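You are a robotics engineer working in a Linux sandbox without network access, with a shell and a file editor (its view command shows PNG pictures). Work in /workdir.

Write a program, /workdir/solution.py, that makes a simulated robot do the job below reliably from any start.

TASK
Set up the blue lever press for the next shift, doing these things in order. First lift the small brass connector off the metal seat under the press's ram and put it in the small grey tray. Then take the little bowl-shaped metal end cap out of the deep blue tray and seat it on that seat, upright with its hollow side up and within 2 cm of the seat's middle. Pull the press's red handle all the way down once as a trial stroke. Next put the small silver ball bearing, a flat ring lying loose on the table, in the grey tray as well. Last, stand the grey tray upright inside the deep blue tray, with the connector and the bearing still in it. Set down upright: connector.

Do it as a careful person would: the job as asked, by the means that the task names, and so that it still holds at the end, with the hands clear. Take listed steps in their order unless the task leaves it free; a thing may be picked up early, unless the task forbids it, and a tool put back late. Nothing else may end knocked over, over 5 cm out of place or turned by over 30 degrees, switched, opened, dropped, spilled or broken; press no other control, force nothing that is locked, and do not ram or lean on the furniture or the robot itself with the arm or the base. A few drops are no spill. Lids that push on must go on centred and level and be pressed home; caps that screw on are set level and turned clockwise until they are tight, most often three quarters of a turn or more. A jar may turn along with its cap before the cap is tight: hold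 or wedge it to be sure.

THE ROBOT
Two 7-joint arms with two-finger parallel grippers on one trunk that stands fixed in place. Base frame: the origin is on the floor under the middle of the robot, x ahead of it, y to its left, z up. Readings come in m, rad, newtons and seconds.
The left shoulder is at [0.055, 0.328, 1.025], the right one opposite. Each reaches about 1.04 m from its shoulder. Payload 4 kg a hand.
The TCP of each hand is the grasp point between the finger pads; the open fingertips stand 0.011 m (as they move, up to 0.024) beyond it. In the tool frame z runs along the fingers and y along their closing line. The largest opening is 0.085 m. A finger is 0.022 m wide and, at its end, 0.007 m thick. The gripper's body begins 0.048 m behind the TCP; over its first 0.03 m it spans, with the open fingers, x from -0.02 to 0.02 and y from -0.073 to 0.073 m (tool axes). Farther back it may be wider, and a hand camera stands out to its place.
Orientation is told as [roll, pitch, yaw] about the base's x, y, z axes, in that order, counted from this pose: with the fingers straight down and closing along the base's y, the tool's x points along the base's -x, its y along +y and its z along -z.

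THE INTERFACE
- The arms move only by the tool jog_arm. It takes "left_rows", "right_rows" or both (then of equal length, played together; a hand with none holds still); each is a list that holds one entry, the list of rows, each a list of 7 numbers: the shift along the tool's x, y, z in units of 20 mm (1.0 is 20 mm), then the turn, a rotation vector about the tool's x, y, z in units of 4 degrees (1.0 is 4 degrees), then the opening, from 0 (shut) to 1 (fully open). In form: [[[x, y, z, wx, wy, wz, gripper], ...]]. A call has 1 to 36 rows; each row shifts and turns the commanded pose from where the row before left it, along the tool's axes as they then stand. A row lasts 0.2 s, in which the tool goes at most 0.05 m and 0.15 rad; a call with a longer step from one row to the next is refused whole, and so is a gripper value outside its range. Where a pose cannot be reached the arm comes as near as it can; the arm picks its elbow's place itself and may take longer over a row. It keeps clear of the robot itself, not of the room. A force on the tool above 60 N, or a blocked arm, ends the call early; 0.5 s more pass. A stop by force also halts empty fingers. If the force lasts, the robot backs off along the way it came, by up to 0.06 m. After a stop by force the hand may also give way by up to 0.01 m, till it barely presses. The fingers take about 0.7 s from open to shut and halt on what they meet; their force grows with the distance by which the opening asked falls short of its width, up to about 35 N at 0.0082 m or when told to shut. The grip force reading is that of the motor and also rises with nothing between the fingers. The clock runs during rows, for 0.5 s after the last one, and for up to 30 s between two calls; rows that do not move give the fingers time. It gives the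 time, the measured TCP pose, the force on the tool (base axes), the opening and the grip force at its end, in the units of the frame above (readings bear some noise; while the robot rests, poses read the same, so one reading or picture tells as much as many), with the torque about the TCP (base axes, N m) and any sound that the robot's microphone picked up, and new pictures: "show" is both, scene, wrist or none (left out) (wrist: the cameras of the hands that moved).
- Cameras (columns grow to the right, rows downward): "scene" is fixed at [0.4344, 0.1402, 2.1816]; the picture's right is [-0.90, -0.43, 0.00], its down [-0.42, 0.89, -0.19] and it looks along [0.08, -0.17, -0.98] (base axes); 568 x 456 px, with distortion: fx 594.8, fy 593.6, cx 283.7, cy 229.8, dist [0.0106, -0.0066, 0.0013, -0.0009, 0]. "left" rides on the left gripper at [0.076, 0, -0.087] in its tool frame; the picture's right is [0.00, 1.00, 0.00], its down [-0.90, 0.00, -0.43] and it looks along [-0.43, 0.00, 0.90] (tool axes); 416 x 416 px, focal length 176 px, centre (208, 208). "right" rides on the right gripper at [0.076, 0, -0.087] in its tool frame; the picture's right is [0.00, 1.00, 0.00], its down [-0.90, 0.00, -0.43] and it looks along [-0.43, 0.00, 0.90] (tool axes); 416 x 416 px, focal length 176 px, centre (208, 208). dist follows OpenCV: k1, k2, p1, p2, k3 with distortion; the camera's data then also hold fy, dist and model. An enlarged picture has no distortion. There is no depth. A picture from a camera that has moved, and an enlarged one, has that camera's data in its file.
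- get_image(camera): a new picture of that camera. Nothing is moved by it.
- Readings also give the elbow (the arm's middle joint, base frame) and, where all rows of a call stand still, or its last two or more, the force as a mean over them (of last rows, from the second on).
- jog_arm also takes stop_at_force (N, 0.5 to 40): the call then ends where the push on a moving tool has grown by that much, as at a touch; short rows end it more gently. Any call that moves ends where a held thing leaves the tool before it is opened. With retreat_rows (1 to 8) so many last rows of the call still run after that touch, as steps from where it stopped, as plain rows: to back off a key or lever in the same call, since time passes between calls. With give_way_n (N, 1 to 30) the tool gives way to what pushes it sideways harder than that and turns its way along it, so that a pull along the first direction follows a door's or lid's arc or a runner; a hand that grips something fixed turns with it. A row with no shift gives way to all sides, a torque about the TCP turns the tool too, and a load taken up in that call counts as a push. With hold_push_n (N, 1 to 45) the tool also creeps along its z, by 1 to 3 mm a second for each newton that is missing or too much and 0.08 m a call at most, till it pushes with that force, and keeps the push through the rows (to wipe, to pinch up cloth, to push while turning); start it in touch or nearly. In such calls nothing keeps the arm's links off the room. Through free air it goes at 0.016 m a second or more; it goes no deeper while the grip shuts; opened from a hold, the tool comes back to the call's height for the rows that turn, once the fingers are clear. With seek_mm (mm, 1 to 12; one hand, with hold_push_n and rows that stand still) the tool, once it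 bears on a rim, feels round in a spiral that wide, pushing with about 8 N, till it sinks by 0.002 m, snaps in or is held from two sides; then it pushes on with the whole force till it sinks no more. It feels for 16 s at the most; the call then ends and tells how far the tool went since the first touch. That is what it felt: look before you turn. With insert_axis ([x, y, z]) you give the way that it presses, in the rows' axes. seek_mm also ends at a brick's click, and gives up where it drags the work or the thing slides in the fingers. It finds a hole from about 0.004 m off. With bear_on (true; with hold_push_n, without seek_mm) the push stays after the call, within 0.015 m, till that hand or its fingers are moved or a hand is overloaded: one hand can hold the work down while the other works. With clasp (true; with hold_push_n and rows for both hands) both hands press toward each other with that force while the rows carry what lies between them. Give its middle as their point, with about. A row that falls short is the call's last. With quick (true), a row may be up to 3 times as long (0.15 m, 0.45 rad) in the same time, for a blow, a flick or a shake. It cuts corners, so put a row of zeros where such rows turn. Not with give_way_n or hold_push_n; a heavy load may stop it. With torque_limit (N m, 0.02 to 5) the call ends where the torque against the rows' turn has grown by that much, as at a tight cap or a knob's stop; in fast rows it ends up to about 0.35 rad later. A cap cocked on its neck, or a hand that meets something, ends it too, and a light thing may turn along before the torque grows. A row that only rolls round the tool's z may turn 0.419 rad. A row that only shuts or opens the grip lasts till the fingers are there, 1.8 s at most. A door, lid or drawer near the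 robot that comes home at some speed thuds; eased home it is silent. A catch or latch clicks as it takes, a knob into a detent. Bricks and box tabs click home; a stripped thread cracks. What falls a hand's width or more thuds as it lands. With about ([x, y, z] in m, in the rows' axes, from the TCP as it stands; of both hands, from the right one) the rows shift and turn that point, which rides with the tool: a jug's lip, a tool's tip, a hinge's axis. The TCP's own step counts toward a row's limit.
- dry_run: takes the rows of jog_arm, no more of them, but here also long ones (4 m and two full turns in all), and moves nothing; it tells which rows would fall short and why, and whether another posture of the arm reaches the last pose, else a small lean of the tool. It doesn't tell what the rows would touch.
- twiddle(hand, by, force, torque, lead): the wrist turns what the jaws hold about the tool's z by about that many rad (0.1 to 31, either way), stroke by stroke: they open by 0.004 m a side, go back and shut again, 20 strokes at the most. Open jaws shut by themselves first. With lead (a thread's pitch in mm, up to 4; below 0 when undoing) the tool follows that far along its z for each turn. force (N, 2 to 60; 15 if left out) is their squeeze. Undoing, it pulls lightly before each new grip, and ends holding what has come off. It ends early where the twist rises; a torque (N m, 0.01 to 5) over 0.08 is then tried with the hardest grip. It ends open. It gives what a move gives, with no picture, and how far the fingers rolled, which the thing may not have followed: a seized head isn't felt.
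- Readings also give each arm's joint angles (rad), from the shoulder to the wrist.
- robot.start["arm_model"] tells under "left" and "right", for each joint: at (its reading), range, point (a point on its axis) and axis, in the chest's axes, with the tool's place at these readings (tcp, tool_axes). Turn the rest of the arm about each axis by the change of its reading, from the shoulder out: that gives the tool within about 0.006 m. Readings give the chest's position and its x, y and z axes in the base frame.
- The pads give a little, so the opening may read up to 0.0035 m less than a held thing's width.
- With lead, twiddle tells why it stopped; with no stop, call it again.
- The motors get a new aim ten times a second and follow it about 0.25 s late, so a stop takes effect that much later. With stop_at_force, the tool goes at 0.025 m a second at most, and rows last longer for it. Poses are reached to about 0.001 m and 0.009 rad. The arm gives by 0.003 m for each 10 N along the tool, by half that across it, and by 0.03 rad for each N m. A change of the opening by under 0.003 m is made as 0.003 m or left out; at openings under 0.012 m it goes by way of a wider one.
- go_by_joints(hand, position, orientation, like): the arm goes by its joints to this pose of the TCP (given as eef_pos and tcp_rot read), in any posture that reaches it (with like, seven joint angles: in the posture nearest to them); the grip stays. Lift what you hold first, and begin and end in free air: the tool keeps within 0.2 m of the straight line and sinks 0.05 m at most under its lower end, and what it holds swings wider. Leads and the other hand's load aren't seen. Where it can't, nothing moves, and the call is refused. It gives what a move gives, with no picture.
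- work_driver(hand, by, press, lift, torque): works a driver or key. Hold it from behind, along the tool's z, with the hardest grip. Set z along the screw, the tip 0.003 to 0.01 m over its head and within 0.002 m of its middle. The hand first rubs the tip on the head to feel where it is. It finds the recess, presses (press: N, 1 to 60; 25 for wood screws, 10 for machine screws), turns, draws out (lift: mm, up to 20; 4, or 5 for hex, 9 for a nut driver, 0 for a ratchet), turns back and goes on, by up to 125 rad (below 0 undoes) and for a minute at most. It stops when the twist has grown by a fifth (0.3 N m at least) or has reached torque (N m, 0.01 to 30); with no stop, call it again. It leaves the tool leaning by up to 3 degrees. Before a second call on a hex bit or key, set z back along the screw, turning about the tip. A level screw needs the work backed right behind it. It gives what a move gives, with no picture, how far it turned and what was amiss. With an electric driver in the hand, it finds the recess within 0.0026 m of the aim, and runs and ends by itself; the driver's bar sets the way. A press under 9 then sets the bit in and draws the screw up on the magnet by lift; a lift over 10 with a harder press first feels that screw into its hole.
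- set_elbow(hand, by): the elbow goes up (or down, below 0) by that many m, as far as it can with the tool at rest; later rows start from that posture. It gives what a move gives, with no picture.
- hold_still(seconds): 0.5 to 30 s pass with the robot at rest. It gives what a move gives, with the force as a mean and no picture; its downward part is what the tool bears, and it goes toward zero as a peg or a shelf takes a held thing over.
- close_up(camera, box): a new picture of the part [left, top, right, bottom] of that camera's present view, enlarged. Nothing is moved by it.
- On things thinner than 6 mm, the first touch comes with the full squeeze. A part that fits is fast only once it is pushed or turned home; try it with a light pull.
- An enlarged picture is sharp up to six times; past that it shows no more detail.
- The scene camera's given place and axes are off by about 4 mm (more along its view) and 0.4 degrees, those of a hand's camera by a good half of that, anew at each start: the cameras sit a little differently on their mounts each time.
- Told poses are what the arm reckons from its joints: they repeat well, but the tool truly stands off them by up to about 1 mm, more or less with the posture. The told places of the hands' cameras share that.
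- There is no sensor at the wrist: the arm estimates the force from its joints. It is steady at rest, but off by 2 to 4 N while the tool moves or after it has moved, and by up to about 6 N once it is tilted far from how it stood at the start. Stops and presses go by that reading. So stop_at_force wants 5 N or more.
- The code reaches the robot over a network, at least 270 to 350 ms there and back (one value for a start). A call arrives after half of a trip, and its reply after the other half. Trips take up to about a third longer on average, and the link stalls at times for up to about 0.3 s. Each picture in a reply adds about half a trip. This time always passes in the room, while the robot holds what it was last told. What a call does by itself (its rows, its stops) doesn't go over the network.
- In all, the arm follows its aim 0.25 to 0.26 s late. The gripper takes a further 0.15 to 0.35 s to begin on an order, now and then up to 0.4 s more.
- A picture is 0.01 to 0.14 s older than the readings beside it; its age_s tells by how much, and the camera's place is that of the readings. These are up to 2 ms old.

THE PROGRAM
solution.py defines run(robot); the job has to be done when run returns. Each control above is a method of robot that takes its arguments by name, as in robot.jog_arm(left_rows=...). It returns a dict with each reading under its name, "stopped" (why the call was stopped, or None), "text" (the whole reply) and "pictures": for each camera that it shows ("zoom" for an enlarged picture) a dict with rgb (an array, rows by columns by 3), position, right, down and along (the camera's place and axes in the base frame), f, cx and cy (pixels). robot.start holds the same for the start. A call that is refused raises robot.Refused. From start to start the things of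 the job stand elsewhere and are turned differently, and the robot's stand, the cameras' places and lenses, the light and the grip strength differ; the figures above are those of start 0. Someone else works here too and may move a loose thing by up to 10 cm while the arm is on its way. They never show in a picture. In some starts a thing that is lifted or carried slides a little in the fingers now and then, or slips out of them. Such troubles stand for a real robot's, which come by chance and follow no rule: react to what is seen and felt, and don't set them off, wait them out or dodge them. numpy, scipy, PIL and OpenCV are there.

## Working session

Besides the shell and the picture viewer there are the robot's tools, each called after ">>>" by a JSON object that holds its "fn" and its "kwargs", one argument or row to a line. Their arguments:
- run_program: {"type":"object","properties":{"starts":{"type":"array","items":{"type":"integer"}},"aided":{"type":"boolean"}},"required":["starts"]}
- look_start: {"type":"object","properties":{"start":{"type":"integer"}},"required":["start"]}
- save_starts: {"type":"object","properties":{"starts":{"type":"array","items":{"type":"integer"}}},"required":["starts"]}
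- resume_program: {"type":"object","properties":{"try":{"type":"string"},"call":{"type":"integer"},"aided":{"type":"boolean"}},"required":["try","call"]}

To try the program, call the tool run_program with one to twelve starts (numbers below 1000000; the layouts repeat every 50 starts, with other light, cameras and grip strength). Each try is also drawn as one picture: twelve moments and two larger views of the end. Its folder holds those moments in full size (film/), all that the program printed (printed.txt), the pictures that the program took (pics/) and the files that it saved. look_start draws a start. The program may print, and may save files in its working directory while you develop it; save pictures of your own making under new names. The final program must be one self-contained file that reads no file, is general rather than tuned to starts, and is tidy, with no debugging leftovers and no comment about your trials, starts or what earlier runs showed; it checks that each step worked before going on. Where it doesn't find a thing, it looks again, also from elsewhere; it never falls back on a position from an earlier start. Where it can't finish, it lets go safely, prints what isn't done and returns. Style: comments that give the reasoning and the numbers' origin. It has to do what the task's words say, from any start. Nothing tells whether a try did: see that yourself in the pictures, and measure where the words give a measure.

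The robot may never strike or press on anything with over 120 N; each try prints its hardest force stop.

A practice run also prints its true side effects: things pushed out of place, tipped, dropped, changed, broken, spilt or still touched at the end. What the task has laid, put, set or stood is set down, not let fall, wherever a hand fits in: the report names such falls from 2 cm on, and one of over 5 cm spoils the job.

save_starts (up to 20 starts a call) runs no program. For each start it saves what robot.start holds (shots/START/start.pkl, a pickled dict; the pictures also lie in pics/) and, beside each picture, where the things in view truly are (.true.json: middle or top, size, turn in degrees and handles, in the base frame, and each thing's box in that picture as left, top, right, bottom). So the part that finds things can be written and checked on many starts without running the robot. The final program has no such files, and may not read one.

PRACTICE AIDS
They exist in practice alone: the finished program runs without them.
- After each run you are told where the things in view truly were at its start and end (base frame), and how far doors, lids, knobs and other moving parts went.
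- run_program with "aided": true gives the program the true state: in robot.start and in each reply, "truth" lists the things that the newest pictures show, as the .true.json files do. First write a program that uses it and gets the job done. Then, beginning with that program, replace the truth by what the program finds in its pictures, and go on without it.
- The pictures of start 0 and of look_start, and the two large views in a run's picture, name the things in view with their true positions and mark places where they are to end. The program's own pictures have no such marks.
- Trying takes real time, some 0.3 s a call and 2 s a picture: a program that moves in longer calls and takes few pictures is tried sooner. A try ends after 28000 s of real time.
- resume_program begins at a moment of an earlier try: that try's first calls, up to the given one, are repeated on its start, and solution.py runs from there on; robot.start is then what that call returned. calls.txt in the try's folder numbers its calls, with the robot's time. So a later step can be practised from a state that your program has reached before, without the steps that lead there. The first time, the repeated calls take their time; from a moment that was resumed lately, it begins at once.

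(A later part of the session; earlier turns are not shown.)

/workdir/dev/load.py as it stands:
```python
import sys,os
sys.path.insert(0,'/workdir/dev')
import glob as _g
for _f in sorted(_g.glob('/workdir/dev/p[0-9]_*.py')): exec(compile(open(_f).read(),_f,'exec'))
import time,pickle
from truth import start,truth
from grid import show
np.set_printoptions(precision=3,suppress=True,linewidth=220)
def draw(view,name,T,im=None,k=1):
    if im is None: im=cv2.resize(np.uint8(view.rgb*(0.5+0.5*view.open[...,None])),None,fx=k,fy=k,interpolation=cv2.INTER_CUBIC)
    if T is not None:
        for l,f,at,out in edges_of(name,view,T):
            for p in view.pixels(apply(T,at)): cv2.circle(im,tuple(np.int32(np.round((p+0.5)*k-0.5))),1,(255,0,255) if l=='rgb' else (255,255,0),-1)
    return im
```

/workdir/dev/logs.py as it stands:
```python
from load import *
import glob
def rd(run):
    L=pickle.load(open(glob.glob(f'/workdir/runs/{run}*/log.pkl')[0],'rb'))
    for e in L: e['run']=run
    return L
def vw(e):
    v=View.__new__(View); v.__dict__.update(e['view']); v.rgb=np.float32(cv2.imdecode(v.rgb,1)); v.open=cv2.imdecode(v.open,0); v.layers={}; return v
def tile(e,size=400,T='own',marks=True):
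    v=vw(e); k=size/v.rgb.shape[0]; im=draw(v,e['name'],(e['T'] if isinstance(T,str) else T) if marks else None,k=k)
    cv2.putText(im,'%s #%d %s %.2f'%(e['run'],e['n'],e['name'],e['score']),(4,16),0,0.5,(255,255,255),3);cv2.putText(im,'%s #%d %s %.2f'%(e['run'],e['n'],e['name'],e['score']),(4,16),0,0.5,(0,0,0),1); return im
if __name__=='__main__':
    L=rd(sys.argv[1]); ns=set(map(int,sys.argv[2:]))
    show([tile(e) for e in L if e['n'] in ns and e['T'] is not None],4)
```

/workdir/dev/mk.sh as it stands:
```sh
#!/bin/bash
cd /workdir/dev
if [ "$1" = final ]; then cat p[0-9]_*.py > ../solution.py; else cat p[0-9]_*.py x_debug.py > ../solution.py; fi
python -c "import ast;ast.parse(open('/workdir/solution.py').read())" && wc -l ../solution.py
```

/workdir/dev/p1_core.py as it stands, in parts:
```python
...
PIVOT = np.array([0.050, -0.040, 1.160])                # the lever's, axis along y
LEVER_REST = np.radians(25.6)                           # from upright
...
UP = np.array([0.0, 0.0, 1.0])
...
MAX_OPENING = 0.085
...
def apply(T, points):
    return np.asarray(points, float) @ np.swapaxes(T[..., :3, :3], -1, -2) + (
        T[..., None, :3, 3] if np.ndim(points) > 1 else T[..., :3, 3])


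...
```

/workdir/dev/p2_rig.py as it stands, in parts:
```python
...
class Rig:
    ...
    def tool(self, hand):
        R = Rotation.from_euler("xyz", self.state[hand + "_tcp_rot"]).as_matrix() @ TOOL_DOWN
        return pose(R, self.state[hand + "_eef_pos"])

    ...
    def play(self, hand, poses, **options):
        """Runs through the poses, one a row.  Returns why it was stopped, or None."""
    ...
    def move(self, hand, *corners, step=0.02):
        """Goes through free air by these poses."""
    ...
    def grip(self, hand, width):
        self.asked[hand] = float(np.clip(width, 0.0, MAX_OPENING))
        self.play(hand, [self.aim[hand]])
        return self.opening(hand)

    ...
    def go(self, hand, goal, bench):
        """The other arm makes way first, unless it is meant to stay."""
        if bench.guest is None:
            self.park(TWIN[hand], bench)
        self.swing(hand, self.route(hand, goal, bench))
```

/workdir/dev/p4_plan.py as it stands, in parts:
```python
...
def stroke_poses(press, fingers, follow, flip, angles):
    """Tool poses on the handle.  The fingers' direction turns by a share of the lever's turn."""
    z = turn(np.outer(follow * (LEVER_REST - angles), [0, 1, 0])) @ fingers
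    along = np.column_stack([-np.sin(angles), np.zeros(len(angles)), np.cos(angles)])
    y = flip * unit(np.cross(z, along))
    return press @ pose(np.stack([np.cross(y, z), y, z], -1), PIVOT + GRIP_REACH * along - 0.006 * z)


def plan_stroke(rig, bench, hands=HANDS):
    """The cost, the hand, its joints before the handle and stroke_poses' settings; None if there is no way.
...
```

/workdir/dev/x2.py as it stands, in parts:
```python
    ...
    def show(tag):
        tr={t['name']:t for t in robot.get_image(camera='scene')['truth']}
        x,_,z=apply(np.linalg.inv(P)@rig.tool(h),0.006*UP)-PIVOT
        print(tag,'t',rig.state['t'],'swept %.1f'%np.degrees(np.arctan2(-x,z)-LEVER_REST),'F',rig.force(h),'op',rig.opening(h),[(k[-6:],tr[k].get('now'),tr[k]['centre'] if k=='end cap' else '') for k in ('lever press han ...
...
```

```bash
cd /workdir/runs; awk '/^#116 /{p=1} /take bearing/{p=0} p' 019_start15/printed.txt | grep -v "fallen model" | cut -c1-135 | grep -vE "see seat"
```

```text
#116 t234 [497s] take cap left lean 55u cost 1.0 final True
   #124 t253 see cap       leftz  s0.63 v1.00 [0.5729 0.4386 0.75  ] err   0.9  -1.4 dz 0
   #127 t258 see cap       leftz  s0.65 v1.00 [0.573  0.4385 0.75  ] err   1.0  -1.5 dz 0
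   #128 t262 jog_arm left [0.5636, 0.4438, 0.7887] F [-1.1, -0.5, 3.6] op 0.056 
   #129 t264 jog_arm left [0.564, 0.4441, 0.7793] F [-0.9, -0.5, 3.0] op 0.056 
   #130 shut: 0.0377 [-1.3 -0.2  5. ]
#131 t268 [561s] put cap left lean 55u cost 1.0 final True
   #135 t272 see cap       leftz  s0.47 v0.86 [0.76   0.4389 0.8367] err  -0.0  -1.1 dz 2
   in hand: slid [-0.4097 -1.1724 -0.0025] err [-0.0092 -1.0924  1.7232] tilt 0
   #137 t278 jog_arm left [0.7725, 0.4336, 0.8489] F [0.1, -0.9, 0.6] op 0.0364 
   #138 t281 jog_arm left [0.7731, 0.4336, 0.8434] F [-0.2, -0.7, 2.2] op 0.0364 stopped in row 8 (left hand): the force on the tool ch
   #139 t283 jog_arm left [0.773, 0.4335, 0.8436] F [-0.4, -1.3, 2.4] op 0.036 stopped in row 5 (left hand): the force on the tool chan
   #144 t288 see cap       leftz  s0.46 v1.00 [0.782  0.4267 0.81  ] err   1.0  -2.3 dz 0
#144 t288 [608s] take cap left lean 55u cost 0.8 final True
   #151 t305 see cap       leftz  s0.50 v1.00 [0.7824 0.4273 0.81  ] err   1.4  -1.7 dz 0
   #154 t311 see cap       leftz  s0.48 v1.00 [0.7821 0.4272 0.81  ] err   1.1  -1.8 dz 0
   #155 t314 jog_arm left [0.7747, 0.4207, 0.8492] F [-1.4, -1.9, 0.2] op 0.0556 
   #156 t316 jog_arm left [0.7747, 0.4207, 0.8397] F [-0.5, -1.5, -0.1] op 0.0556 
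   #157 shut: 0.0368 [-0.9 -1.2  1.6]
#158 t320 [649s] put cap left lean 55u cost 0.8 final True
   #159 t321 jog_arm left [0.7599, 0.4082, 0.8633] F [-1.0, -0.3, 0.2] op 0.0 stopped in row 3 (left hand): the held thing left the too
the left hand was stopped: stopped in row 3 (left hand): the held thing left the tool; the commanded pose is now the measured one; look
#159 t321 [652s] withdraw 
#161 t325 [658s] find cap
   #162 t325 see cap       scenez s0.00 v0.00 [0.7213 0.3781 0.81  ] err -57.7 -56.9 TILT 8 dz 1
#162 t325 [661s] hunt cap
   #168 t338 see cap       scenez s0.07 v0.64 [0.5936 0.2595 0.75  ] err -185.4 -175.5 TILT 8 dz -59
   #168 t338 see cap       scenez s0.42 v1.00 [0.7803 0.4343 0.81  ] err   1.3  -0.7 TILT 8 dz 1
   #169 t338 see cap       scenez s0.40 v1.00 [0.7804 0.4344 0.81  ] err   1.4  -0.6 TILT 8 dz 1
#169 t338 [701s] take cap left lean 55u cost 0.9 final True
   #178 t360 see cap       leftz  s0.34 v1.00 [0.7804 0.4307 0.81  ] err   1.4  -4.3 TILT 8 dz 1
   #181 t367 see cap       leftz  s0.32 v1.00 [0.7793 0.4315 0.81  ] err   0.3  -3.5 TILT 8 dz 1
   #182 t370 jog_arm left [0.7716, 0.4386, 0.8498] F [-1.1, -1.7, 2.1] op 0.0564 
   #183 t372 jog_arm left [0.7714, 0.4386, 0.8394] F [-0.5, -1.6, 1.6] op 0.0564 
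   #184 shut: 0.0372 [ 0.2 -1.8  3.8]
#185 t376 [763s] put cap left lean 55u cost 0.9 final True
   #189 t378 see cap       leftz  s0.44 v0.84 [0.7636 0.443  0.8375] err  -0.4  -1.0 dz 2
   in hand: slid [ 2.4612 -0.7245  0.0067] err [-0.3744 -1.0102  2.4613] tilt 0
   #191 t384 jog_arm left [0.7713, 0.4366, 0.8497] F [0.3, 0.1, 1.9] op 0.0372 
   #192 t387 jog_arm left [0.7719, 0.4368, 0.8411] F [-0.3, 0.1, 3.1] op 0.0372 stopped in row 9 (left hand): the force on the tool cha
   #193 t389 jog_arm left [0.7712, 0.437, 0.8415] F [-0.6, 0.0, 3.4] op 0.0372 stopped in row 4 (left hand): the force on the tool chan
   #198 t395 see cap       leftz  s0.48 v1.00 [0.7812 0.427  0.81  ] err   0.2  -2.0 dz 0
#198 t395 [800s] take cap left lean 55u cost 0.9 final True
   #206 t415 see cap       leftz  s0.50 v1.00 [0.7819 0.4282 0.81  ] err   0.9  -0.8 dz 0
   #209 t421 see cap       leftz  s0.45 v1.00 [0.7818 0.4282 0.81  ] err   0.8  -0.8 dz 0
   #210 t425 jog_arm left [0.7736, 0.422, 0.8487] F [0.1, -0.9, 0.6] op 0.0564 
   #211 t426 jog_arm left [0.7738, 0.4217, 0.8396] F [-0.2, -1.1, 0.1] op 0.0564 
   #212 shut: 0.0364 [-1.6 -0.8  2.8]
#213 t430 [844s] put cap left lean 55u cost 0.9 final True
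   #214 t431 jog_arm left [0.7577, 0.4076, 0.8631] F [-1.3, 0.8, -0.5] op 0.0176 stopped in row 3 (left hand): the held thing left the 
the left hand was stopped: stopped in row 3 (left hand): the held thing left the tool; the commanded pose is now the measured one; look
#214 t431 [846s] withdraw 
#216 t435 [851s] find cap
   #217 t435 see cap       scenez s0.00 v0.00 [0.7191 0.3775 0.81  ] err -59.9 -54.5 dz 0
#217 t435 [853s] hunt cap
   #229 t460 see cap       scenez s0.07 v0.65 [0.5932 0.2599 0.75  ] err -185.8 -172.1 dz -60
   #229 t460 see cap       scenez s0.51 v1.00 [0.7803 0.431  0.81  ] err   1.3  -1.0 dz 0
   #230 t460 see cap       scenez s0.52 v1.00 [0.7803 0.4311 0.81  ] err   1.3  -0.9 dz 0
#230 t460 [892s] take cap left lean 55u cost 0.9 final True
   #239 t481 see cap       leftz  s0.48 v1.00 [0.78   0.4297 0.81  ] err   1.0  -2.3 dz 0
   #242 t487 see cap       leftz  s0.46 v1.00 [0.7793 0.43   0.81  ] err   0.3  -2.0 dz 0
   #243 t491 jog_arm left [0.7718, 0.4363, 0.8492] F [-0.2, 0.1, 1.0] op 0.056 
   #244 t493 jog_arm left [0.7716, 0.4365, 0.8394] F [-0.2, -0.9, 1.9] op 0.056 
   #245 t495 jog_arm left [0.7706, 0.4308, 0.848] F [0.2, -0.5, 1.8] op 0.0 stopped in row 1 (left hand): the held thing left the tool;
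   #245 shut: 0.0000 [ 0.2 -0.5  1.8]
the grip on the cap missed; looking again
#245 t495 [932s] withdraw 
#247 t499 [938s] find cap
   #248 t499 see cap       scenez s0.54 v1.00 [0.7782 0.4297 0.81  ] err   1.2  -0.3 dz 0
#248 t499 [940s] take cap left lean 55u cost 0.9 final True
   #256 t517 see cap       leftz  s0.50 v1.00 [0.7783 0.4297 0.81  ] err   1.3  -0.3 dz 0
   #259 t523 see cap       leftz  s0.47 v1.00 [0.7782 0.4293 0.81  ] err   1.2  -0.7 dz 0
   #260 t527 jog_arm left [0.7701, 0.4232, 0.849] F [-1.2, -0.7, -0.2] op 0.056 
   #261 t528 jog_arm left [0.7706, 0.4232, 0.8392] F [-0.8, -0.1, -0.3] op 0.056 
   #262 shut: 0.0364 [-0.6 -0.3  2.5]
#263 t532 [985s] put cap left lean 55u cost 0.9 final True
   #264 t533 jog_arm left [0.7518, 0.4077, 0.8667] F [-1.3, -1.6, -0.7] op 0.0252 stopped in row 3 (left hand): the held thing left the
the left hand was stopped: stopped in row 3 (left hand): the held thing left the tool; the commanded pose is now the measured one; look
#264 t533 [987s] withdraw 
#266 t537 [991s] find cap
   #267 t537 see cap       scenez s0.00 v0.00 [0.7131 0.3776 0.79  ] err -66.9 -52.4 dz -20
#267 t537 [993s] hunt cap
   #279 t562 see cap       scenez s0.07 v0.21 [0.6184 0.2328 0.75  ] err -161.6 -197.2 dz -60
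   #279 t562 see cap       scenez s0.50 v1.00 [0.781 0.429 0.81 ] err   1.0  -1.0 dz 0
   #280 t562 see cap       scenez s0.53 v1.00 [0.7809 0.4289 0.81  ] err   0.9  -1.1 dz 0
#280 t562 [1032s] take cap left lean 55u cost 0.9 final True
   #289 t583 see cap       leftz  s0.49 v1.00 [0.7801 0.4278 0.81  ] err   0.1  -2.2 dz 0
   #292 t589 see cap       leftz  s0.47 v1.00 [0.78   0.4281 0.81  ] err  -0.0  -1.9 dz 0
   #293 t593 jog_arm left [0.7723, 0.435, 0.8492] F [-0.4, 0.4, 1.4] op 0.056 
   #294 t595 jog_arm left [0.7724, 0.4351, 0.8399] F [-0.3, -1.0, 1.4] op 0.056 
   #295 shut: 0.0372 [ 0.1 -1.2  4.3]
#296 t598 [1077s] put cap left lean 55u cost 0.9 final True
   #300 t600 see cap       leftz  s0.49 v0.83 [0.7608 0.4442 0.8378] err  -0.2  -1.8 dz 3
   in hand: slid [-0.061 -1.031 -1.   ] err [-0.0569 -2.0209  1.8022] tilt 0
   #302 t607 jog_arm left [0.7738, 0.4357, 0.8504] F [0.0, 0.6, 2.7] op 0.0368 
   #303 t609 jog_arm left [0.774, 0.4365, 0.8416] F [-1.7, 0.5, 8.2] op 0.0368 
   #308 t616 see cap       leftz  s0.47 v1.00 [0.7817 0.4287 0.81  ] err   0.7  -2.3 dz 0
#308 t616 [1111s] stroke 
the left arm did not swing as planned: None; looking again
#314 t640 [1137s] withdraw 
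#314 t640 [1137s] stroke 
   #321 shut: 0.0276 [-3.4  0.5 -1.3]
   #323 t669 jog_arm left [0.5495, 0.3847, 1.0987] F [-2.1, -2.2, 3.6] op 0.028 heard: thud stopped in row 24 (left hand): the force on
#339 t712 [1259s] find cap
#339 t712 [1259s] peek [0.7803 0.429  0.81  ]
   #344 t720 see cap       leftz  s0.10 v1.00 [0.7727 0.43   0.81  ] err  -7.3  -0.0 dz -76
#344 t720 [1279s] take cap left lean 65u cost 1.2 final True
   #362 t752 jog_arm left [0.7702, 0.4304, 0.9248] F [-2.0, 0.5, 2.2] op 0.0564 
   #363 t754 jog_arm left [0.7709, 0.4306, 0.9147] F [-0.1, -1.3, 1.5] op 0.0564 
   #364 shut: 0.0364 [0.7 0.8 3.2]
   #365 t757 jog_arm left [0.7713, 0.4319, 0.9132] F [-0.7, 1.7, 0.4] op 0.0216 stopped in row 1 (left hand): the held thing left the t
the left hand was stopped: stopped in row 1 (left hand): the held thing left the tool; the commanded pose is now the measured one; look
#365 t757 [1349s] withdraw 
#367 t760 [1356s] find cap
   #368 t760 see cap       scenez s0.09 v0.89 [0.7787 0.4334 0.81  ] 
#368 t760 [1358s] hunt cap
   #380 t784 see cap       scenez s0.22 v1.00 [0.6559 0.4703 0.75  ] 
   #380 t784 see cap       scenez s0.62 v1.00 [0.655  0.4678 0.766 ] 
   #380 t784 see cap       scenez s0.13 v1.00 [0.772  0.4327 0.81  ] 
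   #381 t784 see cap       scenez s0.20 v1.00 [0.6558 0.4699 0.75  ] 
   #381 t784 see cap       scenez s0.62 v1.00 [0.655  0.4678 0.766 ] 
#381 t784 [1413s] take cap left lean 120d cost 3.8 final False
   #393 t813 see cap       leftz  s0.08 v1.00 [0.6541 0.4644 0.75  ] 
   #394 t813 see cap       leftz  s0.12 v1.00 [0.6512 0.4692 0.75  ] 
   #394 t813 see cap       leftz  s0.55 v1.00 [0.6547 0.4644 0.766 ] 
   #394 t813 see cap       leftz  s0.14 v1.00 [0.7731 0.4184 0.81  ] 
   #397 t821 see cap       leftz  s0.10 v1.00 [0.6478 0.4618 0.75  ] 
   #398 t821 see cap       leftz  s0.13 v1.00 [0.6601 0.4656 0.75  ] 
   #398 t821 see cap       leftz  s0.53 v1.00 [0.655  0.4645 0.766 ] 
   #398 t821 see cap       leftz  s0.16 v1.00 [0.7711 0.4186 0.81  ] 
   #399 t828 jog_arm left [0.6452, 0.4644, 0.7881] F [-0.3, -0.5, 1.2] op 0.064 
   #400 t830 jog_arm left [0.6452, 0.464, 0.7784] F [-0.6, 0.1, 1.4] op 0.064 
   #401 shut: 0.0476 [-0.4  0.   1.5]
#402 t834 [1498s] put cap left lean 120d cost 3.8 final False
   #407 t852 jog_arm left [0.7208, 0.5385, 0.8199] F [-0.2, 0.7, 1.1] op 0.0476 
   #408 t854 jog_arm left [0.721, 0.5386, 0.8088] F [-0.7, 0.6, 4.4] op 0.0476 
   #412 t861 see cap       leftz  s0.36 v1.00 [0.7185 0.5411 0.79  ] err  -7.5   8.1 dz 0
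#412 t861 [1551s] take cap left lean 55u cost 0.8 final True
   #426 t885 see cap       leftz  s0.56 v1.00 [0.728  0.5315 0.79  ] err   2.0  -1.5 dz 0
   #429 t891 see cap       leftz  s0.61 v1.00 [0.7274 0.5318 0.79  ] err   1.4  -1.2 dz 0
   #430 t894 jog_arm left [0.717, 0.5317, 0.8285] F [-0.1, 0.1, 1.2] op 0.056 
   #431 t896 jog_arm left [0.7168, 0.5316, 0.8194] F [0.3, 0.8, 1.5] op 0.056 
   #432 shut: 0.0364 [0.4 1.1 4.5]
#433 t900 [1620s] put cap left lean 55u cost 0.8 final True
   #437 t903 see cap       leftz  s0.47 v0.81 [0.7568 0.4315 0.8374] err  -0.2  -1.5 dz 4
   in hand: slid [ 1.0472 -0.6879 -2.9954] err [ 0.6308 -1.5691  1.3713] tilt 0
   #439 t910 jog_arm left [0.7693, 0.4316, 0.8529] F [-0.4, -0.7, 1.9] op 0.036 
   #440 t913 jog_arm left [0.7697, 0.4317, 0.8438] F [-1.6, -1.7, 7.0] op 0.036 
   #445 t919 see cap       leftz  s0.47 v1.00 [0.7809 0.4283 0.81  ] err   0.9  -1.7 dz 0
```

```bash
cd /workdir/dev; python - <<'E'
from logs import *
out=[]
for run,ns in (('019_start6',(103,111,122)),('019_start13',(138,)),('019_start15',(154,189,437,412))):
    L=rd(run)
    for n in ns:
        e=[e for e in L if e['n']==n and e['T'] is not None][0]; out.append(tile(e,380,marks=False))
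show(out,4)
E
cd ../runs; grep -n -B3 -A3 "did not swing" 019_start10/printed.txt | cut -c1-200; sed -n '155,172p' 019_start10/calls.txt | cut -c1-260
```

```text
84-#147 t320 [695s] stroke 
85-   #161 t357 see seat      leftz  s0.56 v0.71 [ 0.8208 -0.2112  0.    ] err   0.8   0.8
86-   #162 t357 see cap       leftz  s0.45 v1.00 [ 0.8209 -0.211   0.81  ] err   0.9   1.0 dz 0
87:the right arm did not swing as planned: None; looking again
88-#168 t378 [778s] withdraw 
89-#168 t378 [778s] stroke 
90-   #175 t396 see seat      leftz  s0.53 v0.73 [ 0.8206 -0.2107  0.    ] err   0.6   1.3
155 347.8 s go_by_joints
156 349.4 s go_by_joints
157 351.9 s go_by_joints
158 353.8 s go_by_joints
159 355.4 s go_by_joints
160 357.4 s go_by_joints
161 357.8 s close_up
162 359.0 s close_up
163 362.8 s jog_arm
164 364.3 s jog_arm
165 367.8 s go_by_joints
166 371.3 s go_by_joints
167 375.0 s go_by_joints
168 378.2 s go_by_joints
169 380.7 s jog_arm
170 384.2 s go_by_joints
171 387.7 s go_by_joints
172 391.2 s go_by_joints
```

View /workdir/m.png

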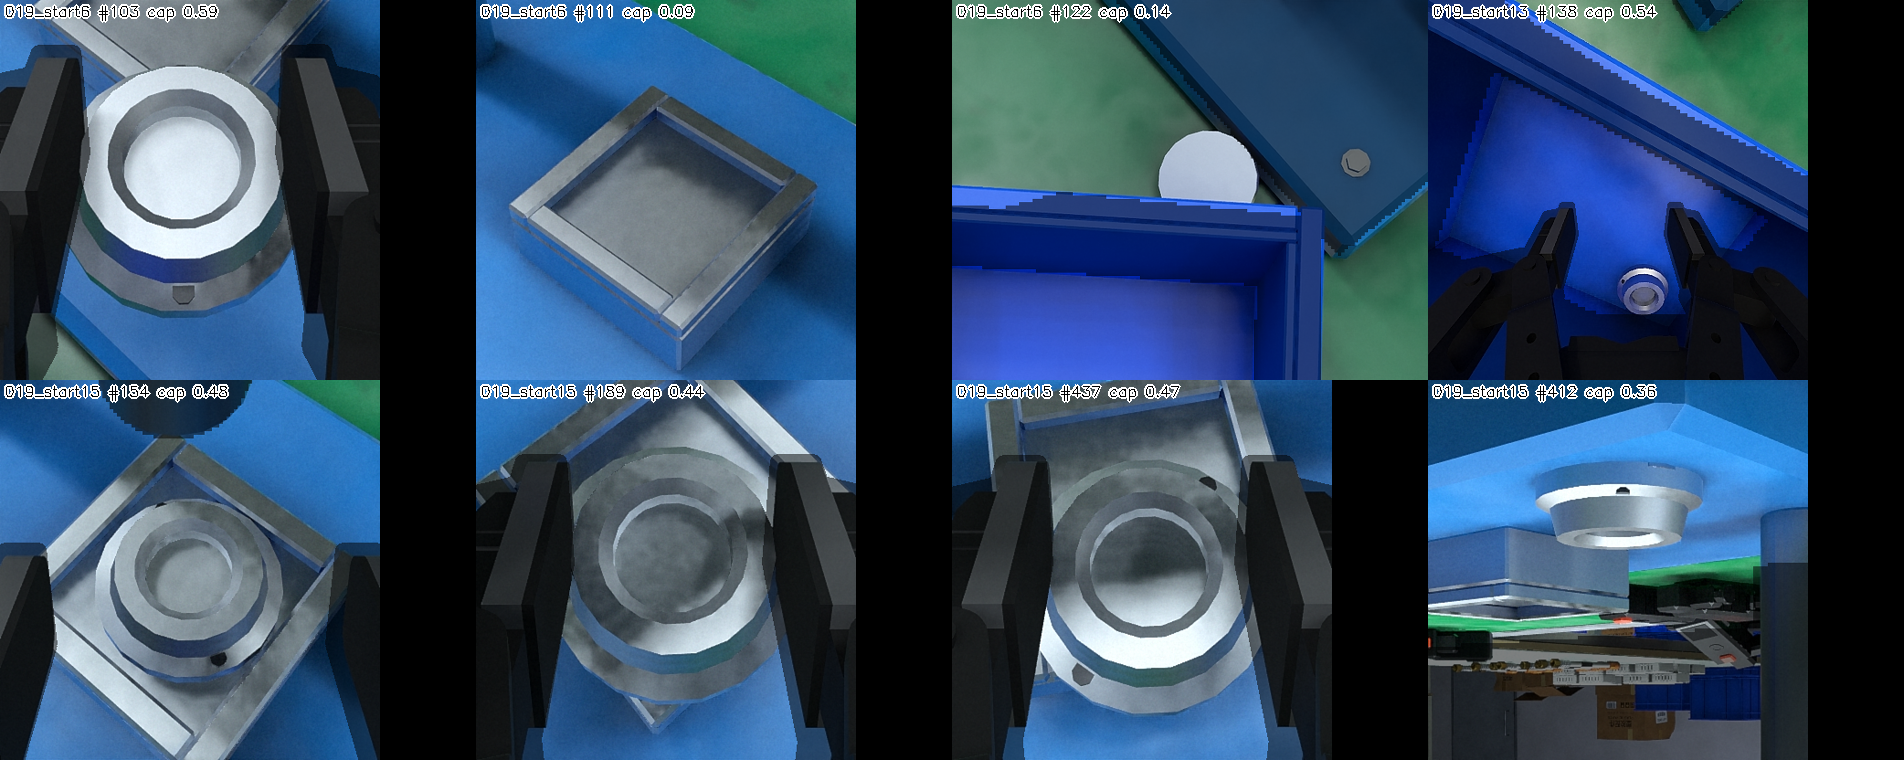

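```bash
cd /workdir/runs; ls; for d in 010* 011* 012* 013* 014* 015* 016*; do echo "== $d"; grep -nE "stroke|swept|thud|hang|dz -7" $d/printed.txt | cut -c1-170 | head -12; done; ls 012*; 
```

```text
003_start0
004_start0
005_start0
006_start0
007_start0
008_start0
009_start0
009_start15
009_start2
010_start2
011_start2
012_start2
013_start0
014_start0
015_start2
016_start0
017_start0
017_start1
017_start3
018_start2
018_start4
018_start5
019_start10
019_start11
019_start12
019_start13
019_start14
019_start15
019_start16
019_start17
019_start6
019_start7
019_start8
019_start9
== 010_start2
== 011_start2
== 012_start2
== 013_start0
== 014_start0
== 015_start2
== 016_start0
calls.txt
film
film.png
pics
printed.txt
solution.py
```

```bash
cd /workdir/runs; for s in 11 15 12; do echo == $s; awk '/ stroke /{p=1} /take /{p=0} p' 019_start$s/printed.txt | cut -c1-150 | grep -v fallen; done
```

```text
== 11
#137 t321 [619s] stroke 
   #156 shut: 0.0277 [-3.8  1.2  2.8]
   #158 t371 jog_arm right [0.6238, -0.0794, 1.0978] F [-3.9, 1.1, 9.1] op 0.0277 heard: thud stopped in row 26 (right hand): the force on the tool ch
#172 t408 [752s] find cap
#172 t408 [752s] peek [ 0.8197 -0.2118  0.81  ]
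   #177 t420 see seat      leftz  s0.53 v0.82 [ 0.8197 -0.2107  0.    ] err  -0.3   1.3
   #178 t420 see cap       leftz  s0.10 v1.00 [ 0.806  -0.2108  0.81  ] err -14.0   1.2 dz -76
== 15
#308 t616 [1111s] stroke 
the left arm did not swing as planned: None; looking again
#314 t640 [1137s] withdraw 
#314 t640 [1137s] stroke 
   #321 shut: 0.0276 [-3.4  0.5 -1.3]
   #323 t669 jog_arm left [0.5495, 0.3847, 1.0987] F [-2.1, -2.2, 3.6] op 0.028 heard: thud stopped in row 24 (left hand): the force on the tool chang
#339 t712 [1259s] find cap
#339 t712 [1259s] peek [0.7803 0.429  0.81  ]
   #343 t720 see seat      leftz  s0.44 v0.83 [0.783  0.4286 0.    ] err   3.0  -1.4
   #344 t720 see cap       leftz  s0.10 v1.00 [0.7727 0.43   0.81  ] err  -7.3  -0.0 dz -76
== 12
#97 t216 [468s] stroke 
   #109 t249 see seat      leftz  s0.54 v0.69 [ 0.8209 -0.2109  0.    ] err   0.9   1.1
   #110 t249 see cap       leftz  s0.49 v1.00 [ 0.8208 -0.2098  0.81  ] err   0.8   1.2 dz 0
   #119 shut: 0.0276 [4.  0.4 5. ]
   #121 t291 jog_arm right [0.6268, -0.0774, 1.1003] F [3.4, -0.7, 7.6] op 0.0276 heard: thud stopped in row 26 (right hand): the force on the tool ch
   #123 t295 jog_arm left [0.8045, -0.2035, 0.845] F [0.6, 3.8, 1.1] op 0.0291 
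#134 t333 [630s] find cap
#134 t333 [630s] peek [ 0.8209 -0.2109  0.81  ]
   #139 t340 see seat      leftz  s0.59 v0.82 [ 0.8221 -0.211   0.    ] err   2.1   1.0
   #140 t340 see cap       leftz  s0.51 v1.00 [ 0.8219 -0.2109  0.81  ] err   1.9   1.1 dz 0
```

```bash
cd /workdir/runs; for d in 010* 011* 012* 015* 016*; do echo "== $d"; wc -l $d/printed.txt; tail -22 $d/printed.txt | cut -c1-150; done; cat ../dev/x6.py | head -70
```

```text
== 010_start2
19 010_start2/printed.txt
tip 14 op 0.0 [-0.8  0.2  3.7] gf 23.3 z 0.7956
tip 12 op 0.0 [-0.7  0.7  7. ] gf 21.7 z 0.7955
tip 10 op 0.0 [-0.1  0.1 10.9] gf 22.0 z 0.7956
tip 8 op 0.0 [ 0.7  0.6 14.7] gf 22.1 z 0.7956
tip 7 op 0.0 [-0.6 -1.6 24.8] gf 22.0 z 0.7955
tip 6 op 0.0372 [1.3 0.1 2.1] gf 31.7 z 0.7879
tip 5 op 0.0372 [ 0.2 -0.2  3. ] gf 31.6 z 0.7872
tip 4 op 0.0376 [0.6 0.4 3.7] gf 31.7 z 0.787
tip 2 op 0.0376 [1.1 1.1 7.9] gf 31.2 z 0.7866
tip 8 t 245.2 0.0367 ([0.432, -0.106, 0.775], [0.767, 0.783], 0) None
tip 8 t 250.5 0.0367 ([0.432, -0.106, 0.775], [0.767, 0.783], 0) None
tip 8 t 255.7 0.0367 ([0.432, -0.106, 0.775], [0.767, 0.783], 0) None
tip 8 t 261.0 0.0367 ([0.432, -0.106, 0.775], [0.767, 0.783], 0) None
tip 8 t 266.3 0.0367 ([0.432, -0.106, 0.775], [0.767, 0.783], 0) None
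tip 2 t 279.7 0.0376 ([0.431, -0.106, 0.77], [0.762, 0.778], 0) None
tip 2 t 284.9 0.0376 ([0.431, -0.106, 0.77], [0.762, 0.778], 0) None
tip 2 t 290.2 0.0372 ([0.431, -0.106, 0.77], [0.762, 0.778], 0) None
tip 2 t 295.5 0.0372 ([0.431, -0.106, 0.77], [0.762, 0.778], 0) None
tip 2 t 300.7 0.0372 ([0.431, -0.106, 0.77], [0.762, 0.778], 0) None
== 011_start2
68 011_start2/printed.txt
    ask 0.044 op 0.044 Fz 0.1 gf 0.1 z 0.7893 
    ask 0.04 op 0.0399 Fz 0.0 gf 0.1 z 0.7893 
    ask 0.036 op 0.0364 Fz 0.2 gf 1.0 z 0.7893 
    ask 0.032 op 0.0364 Fz 0.0 gf 17.1 z 0.7893 
    ask 0 op 0.0364 Fz 0.0 gf 31.3 z 0.7893 
     ([0.43, -0.105, 0.765], [0.757, 0.773], 0)
tip 10 before 0.0585 z 0.7893 Fz 0.0
    ask 0.048 op 0.0485 Fz -0.3 gf 0.0 z 0.7903 
    ask 0.044 op 0.0444 Fz -0.4 gf 0.1 z 0.7903 
    ask 0.04 op 0.0405 Fz -0.3 gf 0.0 z 0.7903 
    ask 0.036 op 0.0364 Fz -0.4 gf 0.1 z 0.7903 
    ask 0.032 op 0.036 Fz -0.3 gf 17.6 z 0.7903 
    ask 0 op 0.036 Fz -0.4 gf 31.2 z 0.7903 
     ([0.43, -0.105, 0.765], [0.757, 0.773], 0)
tip 12 before 0.058 z 0.7915 Fz -0.6
    ask 0.048 op 0.0479 Fz -0.6 gf 0.0 z 0.7916 
    ask 0.044 op 0.044 Fz -0.4 gf 0.0 z 0.7916 
    ask 0.04 op 0.0399 Fz -0.5 gf 0.0 z 0.7916 
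    ask 0.036 op 0.036 Fz -0.5 gf 0.0 z 0.7916 
    ask 0.032 op 0.0352 Fz -0.5 gf 17.6 z 0.7916 
    ask 0 op 0.0352 Fz -0.5 gf 31.0 z 0.7916 
     ([0.43, -0.105, 0.765], [0.757, 0.773], 0)
== 012_start2
16 012_start2/printed.txt
[[ 0.6216 -0.4761  0.6221  0.849 ]
 [-0.3376 -0.8794 -0.3356  0.07  ]
 [ 0.7068 -0.0014 -0.7074  0.8043]
 [ 0.      0.      0.      1.    ]]
start t 74.4 [0.849  0.07   0.8043] 0.0168 [ 0.7  0.  -0.4] [0.09, -0.25, 0.04] ([0.893, 0.133, 0.773], [0.75, 0.795], 0, -119.0) None
up t 76.3 [0.8489 0.0705 0.8142] 0.0168 [ 1.2 -0.7 -2.9] [-0.15, -0.18, -0.05] ([0.893, 0.133, 0.782], [0.759, 0.805], 0, -119.0) None
up t 78.1 [0.8499 0.0699 0.8251] 0.0168 [ 0.8 -1.9 -3.6] [-0.05, -0.16, -0.11] ([0.894, 0.133, 0.793], [0.77, 0.815], 0, -119.0) None
up t 80.0 [0.8487 0.0699 0.8343] 0.0168 [ 1.  -0.9 -2.2] [0.03, 0.03, -0.09] ([0.893, 0.133, 0.803], [0.78, 0.826], 0, -119.0) None
up t 81.8 [0.8492 0.0706 0.8451] 0.0168 [ 0.1 -1.  -2.4] [0.02, -0.14, -0.06] ([0.893, 0.134, 0.813], [0.79, 0.835], 0, -119.0) None
hold t 87.1 [0.8493 0.0706 0.8446] 0.0168 [ 0.3 -1.  -2.4] [0.03, -0.12, -0.07] ([0.893, 0.134, 0.812], [0.789, 0.835], 0, -119.0) None
hold t 92.3 [0.8493 0.0706 0.8447] 0.0168 [ 0.2 -0.9 -2.6] [0.01, -0.14, -0.07] ([0.893, 0.134, 0.812], [0.789, 0.835], 0, -119.0) None
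hold t 97.6 [0.8493 0.0706 0.8447] 0.0168 [ 0.2 -1.2 -2.5] [0.05, -0.14, -0.05] ([0.893, 0.134, 0.812], [0.789, 0.835], 0, -119.0) None
side t 99.5 [0.8089 0.0708 0.8449] 0.0168 [ 0.9 -0.4 -2.3] [0.05, -0.1, 0.05] ([0.853, 0.134, 0.813], [0.79, 0.836], 0, -119.0) None
side t 101.3 [0.7695 0.0714 0.8454] 0.0168 [ 1.4 -0.2 -2.2] [0.18, 0.0, -0.14] ([0.814, 0.134, 0.813], [0.79, 0.836], 0, -119.0) None
side t 103.3 [0.7295 0.0706 0.8449] 0.0 [ 1.  -1.8 -1.4] [0.25, -0.2, -0.06] ([0.782, 0.135, 0.772], [0.75, 0.795], 0, -119.0) stopped in row 3 (left 
side t 105.1 [0.6898 0.0704 0.8451] 0.0 [ 1.7 -0.4 -0.3] [0.3, 0.04, -0.01] ([0.782, 0.135, 0.772], [0.75, 0.795], 0, -119.0) None
== 015_start2
11 015_start2/printed.txt
left [ 0.829  1.15   0.588  1.375 -2.615  0.744  2.283] now [ 0.845 -0.738  1.037  1.621  0.661  1.881  2.224] goal [ 1.98  -0.953  1.184  1.908 -0.27
[[-3.054 -2.199 -3.054  0.035 -3.054 -2.042 -3.054]
 [ 3.054  2.199  3.054  2.531  3.054  2.042  3.054]]
corner [ 1.98  -0.953  1.184  1.908 -0.273 -0.411  1.638]
 ask [ 1.223 -0.81   1.086  1.717  0.35   1.117  2.029] [ 0.449 -0.46   1.176] room 0.256 guest 0.367 stretch 0.67
 got [ 1.223 -0.806  1.091  1.714  0.344  1.119  2.035] [ 0.45  -0.459  1.176] 321.7 []
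 ask [ 1.602 -0.881  1.135  1.812  0.039  0.353  1.833] [ 0.576 -0.291  1.324] room 0.164 guest 0.303 stretch 0.63
 got [ 1.613 -0.897  1.122  1.812  0.117  0.356  1.766] [ 0.576 -0.291  1.323] 324.9 []
 ask [ 1.98  -0.953  1.184  1.908 -0.273 -0.411  1.638] [ 0.651 -0.24   1.39 ] room 0.087 guest 0.309 stretch 0.60
 got [ 1.963 -0.923  1.206  1.908 -0.206 -0.398  1.543] [ 0.651 -0.239  1.389] 328.1 []
every row is in reach
== 016_start0
7 016_start0/printed.txt
[[ 0.4347 -0.4959  0.7518  0.883 ]
 [-0.2492 -0.8684 -0.4287 -0.0152]
 [ 0.8654 -0.001  -0.501   0.8533]
 [ 0.      0.      0.      1.    ]]
{'name': 'hose connector', 'centre': [0.664, 0.053, 0.759], 'size': [0.021, 0.024, 0.036], 'yaw': 67.0, 'tilt': 103, 'foot_top_z': [0.74, 0.778]}
{'name': 'hose connector', 'centre': [0.664, 0.053, 0.759], 'size': [0.021, 0.024, 0.036], 'yaw': 67.0, 'tilt': 103, 'foot_top_z': [0.74, 0.778]}
{'name': 'hose connector', 'centre': [0.664, 0.053, 0.759], 'size': [0.021, 0.024, 0.036], 'yaw': 67.0, 'tilt': 103, 'foot_top_z': [0.74, 0.778]}

import pickle
np.set_printoptions(precision=4,suppress=True,linewidth=200)
def run(robot):
    st=pickle.load(open('/workdir/shots/0/start.pkl','rb'))
    class R: pass
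    r=R(); r.start=st; rig=Rig(r); rig.robot=robot; eyes=None
    rig.state=robot.hold_still(seconds=0.5); rig.aim={h:rig.tool(h) for h in HANDS}; h='left'; rig.asked[h]=0
    T=rig.tool(h); print(T)
    A=pose(turn(T[:3,1]*np.radians(55)*np.sign(np.cross(T[:3,2],-UP)@T[:3,1]))@T[:3,:3],[0.66,0.06,0.86])
    rig.move(h,shifted(T,0.06*UP),A,shifted(A,-0.065*UP)); rig.grip(h,0.085)
    out=[]
    for up,dx in((0.05,0),(0.10,0.03),(0.07,-0.05)):
        rig.move(h,shifted(A,[dx,0,up-0.065]))
        o=robot.get_image(camera=h); t=[t for t in o['truth'] if 'conn' in t['name']][0]; print(t)
        p=View(o['pictures'][h]).pixels(np.array(t['centre'])); 
        o=robot.close_up(camera=h,box=[int(p[0]-45),int(p[1]-45),int(p[0]+45),int(p[1]+45)]); out.append((o['pictures']['zoom'],t))
    rig.move(h,shifted(A,[-0.1,0.25,0.1]))
    o=robot.get_image(camera='scene'); p=View(o['pictures']['scene']).pixels(np.array(t['centre']))
    for k in (47,85):
        o=robot.close_up(camera='scene',box=[int(p[0]-k),int(p[1]-k*0.8),int(p[0]+k),int(p[1]+k*0.8)]); out.append((o['pictures']['zoom'],t))
    pickle.dump(out,open('lying.pkl','wb'))
```

```bash
cd /workdir/dev; ls ../runs/019_start11/*.pkl | tr '\n' ' '; echo "019_start11 137" > resume.txt; cat > hook.py <<'E'
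def experiment(job):
    rig, bench = job.rig, job.bench
    hand, joints, style = plan_stroke(rig, bench)[1:]
    def arc(*degrees): return stroke_poses(bench.press, *style, LEVER_REST + np.radians(np.arange(*degrees)))
    def swept():
        x, _, z = apply(np.linalg.inv(bench.press) @ rig.tool(hand), 0.006 * UP) - PIVOT
        return np.degrees(np.arctan2(-x, z) - LEVER_REST)
    rig.grip(hand, MAX_OPENING); rig.go(hand, joints, bench); rig.move(hand, arc(0, 1)[0], step=0.012); rig.grip(hand, 0.0)
    rig.play(hand, arc(2, 65, 2))
    def tell(tag):
        o = rig.robot.hold_still(seconds=0.6); F = np.array(o[hand + '_contact_force'])
        a = LEVER_REST + np.radians(swept()); tang = bench.press[:3, :3] @ [np.cos(a), 0, np.sin(a)]
        p = rig.robot.get_image(camera='scene'); t = {t['name']: t for t in p['truth']}
        print(tag, 'swept %.2f' % swept(), 'Ft %.1f' % (F @ tang), 'cap', t.get('end cap', {}).get('foot_top_z'), t.get('end cap', {}).get('centre'), {k: v for k, v in t.get('lever press handle', {}).items() if k not in ('name', 'box', 'size')})
    at = 64
    for a in (70, 72, 73, 74, 74.5, 75, 75.5, 76, 76.5, 77, 78):
        rig.play(hand, arc(64.5, a + 0.01, 0.5)); tell('down %.1f' % a)
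        rig.play(hand, arc(64, a, 0.5)[::-1]); tell('     back')
    raise RuntimeError('end')
experiment(job)
E
./mk.sh
```

```text
../runs/019_start11/first.pkl ../runs/019_start11/log.pkl ../runs/019_start11/state_002.pkl ../runs/019_start11/state_052.pkl ../runs/019_start11/state_081.pkl ../runs/019_start11/state_107.pkl ../runs/019_start11/state_137.pkl ../runs/019_start11/state_172.pkl ../runs/019_start11/state_210.pkl ../runs/019_start11/state_231.pkl ../runs/019_start11/state_259.pkl ../runs/019_start11/state_285.pkl ../runs/019_start11/state_312.pkl ../runs/019_start11/state_319.pkl 1954 ../solution.py
```

>>> {"fn": "resume_program", "kwargs": {
  "try": "019_start11",
  "call": 137,
  "aided": true
}}

```text
start 11: the program ran to its end; ended at 524 s after 87 calls; force stops 0; side effects: arbor lever is still touched; picture: runs/020_start11/film.png
truly, at the start (base frame, m): hose connector middle [0.82, -0.212, 0.828], turned -45.0 degrees; ball bearing tray inside top [0.703, 0.356, 0.757], turned 43.0 degrees; end cap middle [0.696, -0.091, 0.765], turned 38.0 degrees; lever press nest top [0.82, -0.212, 0.81], turned -135.0 degrees; lever press handle middle [0.776, -0.224, 1.313], turned to -0.0 degrees (shut 0.0, open 80.0); ball bearing middle [0.907, 0.132, 0.753], turned 11.0 degrees; ball bearing tray middle [0.703, 0.356, 0.772], turned 43.0 degrees; end cap tray inside top [0.679, -0.068, 0.757], turned 40.0 degrees
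truly, at the end (base frame, m): hose connector middle [0.703, 0.355, 0.775], turned 13.0 degrees; ball bearing tray inside top [0.703, 0.356, 0.757], turned 43.0 degrees; end cap middle [0.82, -0.212, 0.831], turned 28.0 degrees; lever press nest top [0.82, -0.212, 0.81], turned -135.0 degrees; lever press handle middle [0.708, -0.156, 1.164], turned to 63.0 degrees (shut 0.0, open 80.0); ball bearing middle [0.907, 0.132, 0.753], turned 11.0 degrees; ball bearing tray middle [0.703, 0.356, 0.772], turned 43.0 degrees; end cap tray inside top [0.679, -0.068, 0.757], turned 41.0 degrees; lever press ram middle [0.82, -0.212, 0.991], slid to 0.063 (shut 0.0, open 0.08); end cap tray middle [0.679, -0.068, 0.805], turned 41.0 degrees
truly, parts that move: lever press handle turns from 0 (shut) to 80 (open) degrees: -0 at the start, -0 to 76.4 on the way, 63 at the end; lever press ram slides from 0 (shut) to 80 (open) mm: -0 at the start, -0 to 76.4 on the way, 63 at the end
urns', 'axis': [-0.71, -0.71, 0.0], 'pivot': [0.827, -0.276, 1.16], 'now': 75.1, 'shut_open': [0.0, 80.0]}
     back swept 63.67 Ft 5.3 cap [0.822, 0.838] [0.819, -0.213, 0.83] {'centre': [0.708, -0.156, 1.163], 'handles': [[0.631, -0.08, 1.165]], 'moves': 'turns', 'axis': [-0.71, -0.71, 0.0], 'pivot': [0.827, -0.276, 1.16], 'now': 63.4, 'shut_open': [0.0, 80.0]}
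down 76.5 swept 75.59 Ft 9.6 cap [0.81, 0.826] [0.82, -0.212, 0.818] {'centre': [0.71, -0.158, 1.127], 'handles': [[0.635, -0.083, 1.106]], 'moves': 'turns', 'axis': [-0.71, -0.71, 0.0], 'pivot': [0.827, -0.276, 1.16], 'now': 75.6, 'shut_open': [0.0, 80.0]}
     back swept 63.43 Ft 4.7 cap [0.822, 0.838] [0.82, -0.212, 0.83] {'centre': [0.708, -0.156, 1.164], 'handles': [[0.631, -0.08, 1.166]], 'moves': 'turns', 'axis': [-0.71, -0.71, 0.0], 'pivot': [0.827, -0.276, 1.16], 'now': 63.1, 'shut_open': [0.0, 80.0]}
down 77.0 swept 76.04 Ft 10.6 cap [0.81, 0.826] [0.82, -0.212, 0.818] {'centre': [0.71, -0.158, 1.126], 'handles': [[0.635, -0.084, 1.104]], 'moves': 'turns', 'axis': [-0.71, -0.71, 0.0], 'pivot': [0.827, -0.276, 1.16], 'now': 76.0, 'shut_open': [0.0, 80.0]}
     back swept 63.47 Ft 5.3 cap [0.823, 0.839] [0.82, -0.212, 0.831] {'centre': [0.708, -0.156, 1.164], 'handles': [[0.631, -0.08, 1.166]], 'moves': 'turns', 'axis': [-0.71, -0.71, 0.0], 'pivot': [0.827, -0.276, 1.16], 'now': 63.1, 'shut_open': [0.0, 80.0]}
down 78.0 swept 76.66 Ft 15.8 cap [0.81, 0.826] [0.82, -0.212, 0.818] {'centre': [0.71, -0.158, 1.125], 'handles': [[0.636, -0.084, 1.102]], 'moves': 'turns', 'axis': [-0.71, -0.71, 0.0], 'pivot': [0.827, -0.276, 1.16], 'now': 76.4, 'shut_open': [0.0, 80.0]}
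     back swept 63.35 Ft 5.0 cap [0.823, 0.839] [0.82, -0.212, 0.831] {'centre': [0.708, -0.156, 1.164], 'handles': [[0.631, -0.08, 1.166]], 'moves': 'turns', 'axis': [-0.71, -0.71, 0.0], 'pivot': [0.827, -0.276, 1.16], 'now': 63.0, 'shut_open': [0.0, 80.0]}
Traceback (most recent call last):
  File "solution.py", line 1951, in run
    try: _run(_Spy(robot))
         ~~~~^^^^^^^^^^^^^
  File "solution.py", line 1844, in run
    job = Job(robot)
  File "solution.py", line 1947, in _j
    if os.path.exists('/workdir/dev/hook.py'): exec(open('/workdir/dev/hook.py').read(), globals(), {'job': self})
                                               ~~~~^^^^^^^^^^^^^^^^^^^^^^^^^^^^^^^^^^^^^^^^^^^^^^^^^^^^^^^^^^^^^^^
  File "<string>", line 20, in <module>
  File "<string>", line 19, in experiment
RuntimeError: end

END #224 t523 [1112s]
```

```bash
cd /workdir/runs; sed -E "s/\{'centre.*'now': ([-0-9.]+).*/now \1/" 020_start11/printed.txt | grep -E "swept" | cut -c1-140
```

```text
down 70.0 swept 69.62 Ft 8.5 cap [0.81, 0.826] [0.819, -0.213, 0.818] now 69.4
     back swept 63.79 Ft 5.0 cap [0.81, 0.826] [0.819, -0.213, 0.818] now 63.4
down 72.0 swept 71.56 Ft 9.0 cap [0.81, 0.826] [0.819, -0.213, 0.818] now 71.4
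     back swept 63.79 Ft 4.4 cap [0.81, 0.826] [0.819, -0.213, 0.818] now 63.4
down 73.0 swept 72.48 Ft 9.1 cap [0.81, 0.826] [0.819, -0.213, 0.818] now 72.4
     back swept 63.81 Ft 4.1 cap [0.81, 0.826] [0.819, -0.213, 0.818] now 63.5
down 74.0 swept 73.61 Ft 9.8 cap [0.81, 0.826] [0.819, -0.213, 0.818] now 73.4
     back swept 63.73 Ft 4.4 cap [0.81, 0.826] [0.819, -0.213, 0.818] now 63.4
down 74.5 swept 73.95 Ft 8.5 cap [0.81, 0.826] [0.819, -0.213, 0.818] now 73.9
     back swept 63.69 Ft 4.5 cap [0.81, 0.826] [0.819, -0.213, 0.818] now 63.4
down 75.0 swept 74.51 Ft 9.6 cap [0.81, 0.826] [0.819, -0.213, 0.818] now 74.4
     back swept 63.77 Ft 4.1 cap [0.81, 0.826] [0.819, -0.213, 0.818] now 63.4
down 75.5 swept 74.92 Ft 9.9 cap [0.81, 0.826] [0.819, -0.213, 0.818] now 74.9
     back swept 63.63 Ft 4.7 cap [0.81, 0.826] [0.819, -0.213, 0.818] now 63.2
down 76.0 swept 75.34 Ft 10.2 cap [0.81, 0.826] [0.819, -0.213, 0.818] now 75.1
     back swept 63.67 Ft 5.3 cap [0.822, 0.838] [0.819, -0.213, 0.83] now 63.4
down 76.5 swept 75.59 Ft 9.6 cap [0.81, 0.826] [0.82, -0.212, 0.818] now 75.6
     back swept 63.43 Ft 4.7 cap [0.822, 0.838] [0.82, -0.212, 0.83] now 63.1
down 77.0 swept 76.04 Ft 10.6 cap [0.81, 0.826] [0.82, -0.212, 0.818] now 76.0
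     back swept 63.47 Ft 5.3 cap [0.823, 0.839] [0.82, -0.212, 0.831] now 63.1
down 78.0 swept 76.66 Ft 15.8 cap [0.81, 0.826] [0.82, -0.212, 0.818] now 76.4
     back swept 63.35 Ft 5.0 cap [0.823, 0.839] [0.82, -0.212, 0.831] now 63.0
```

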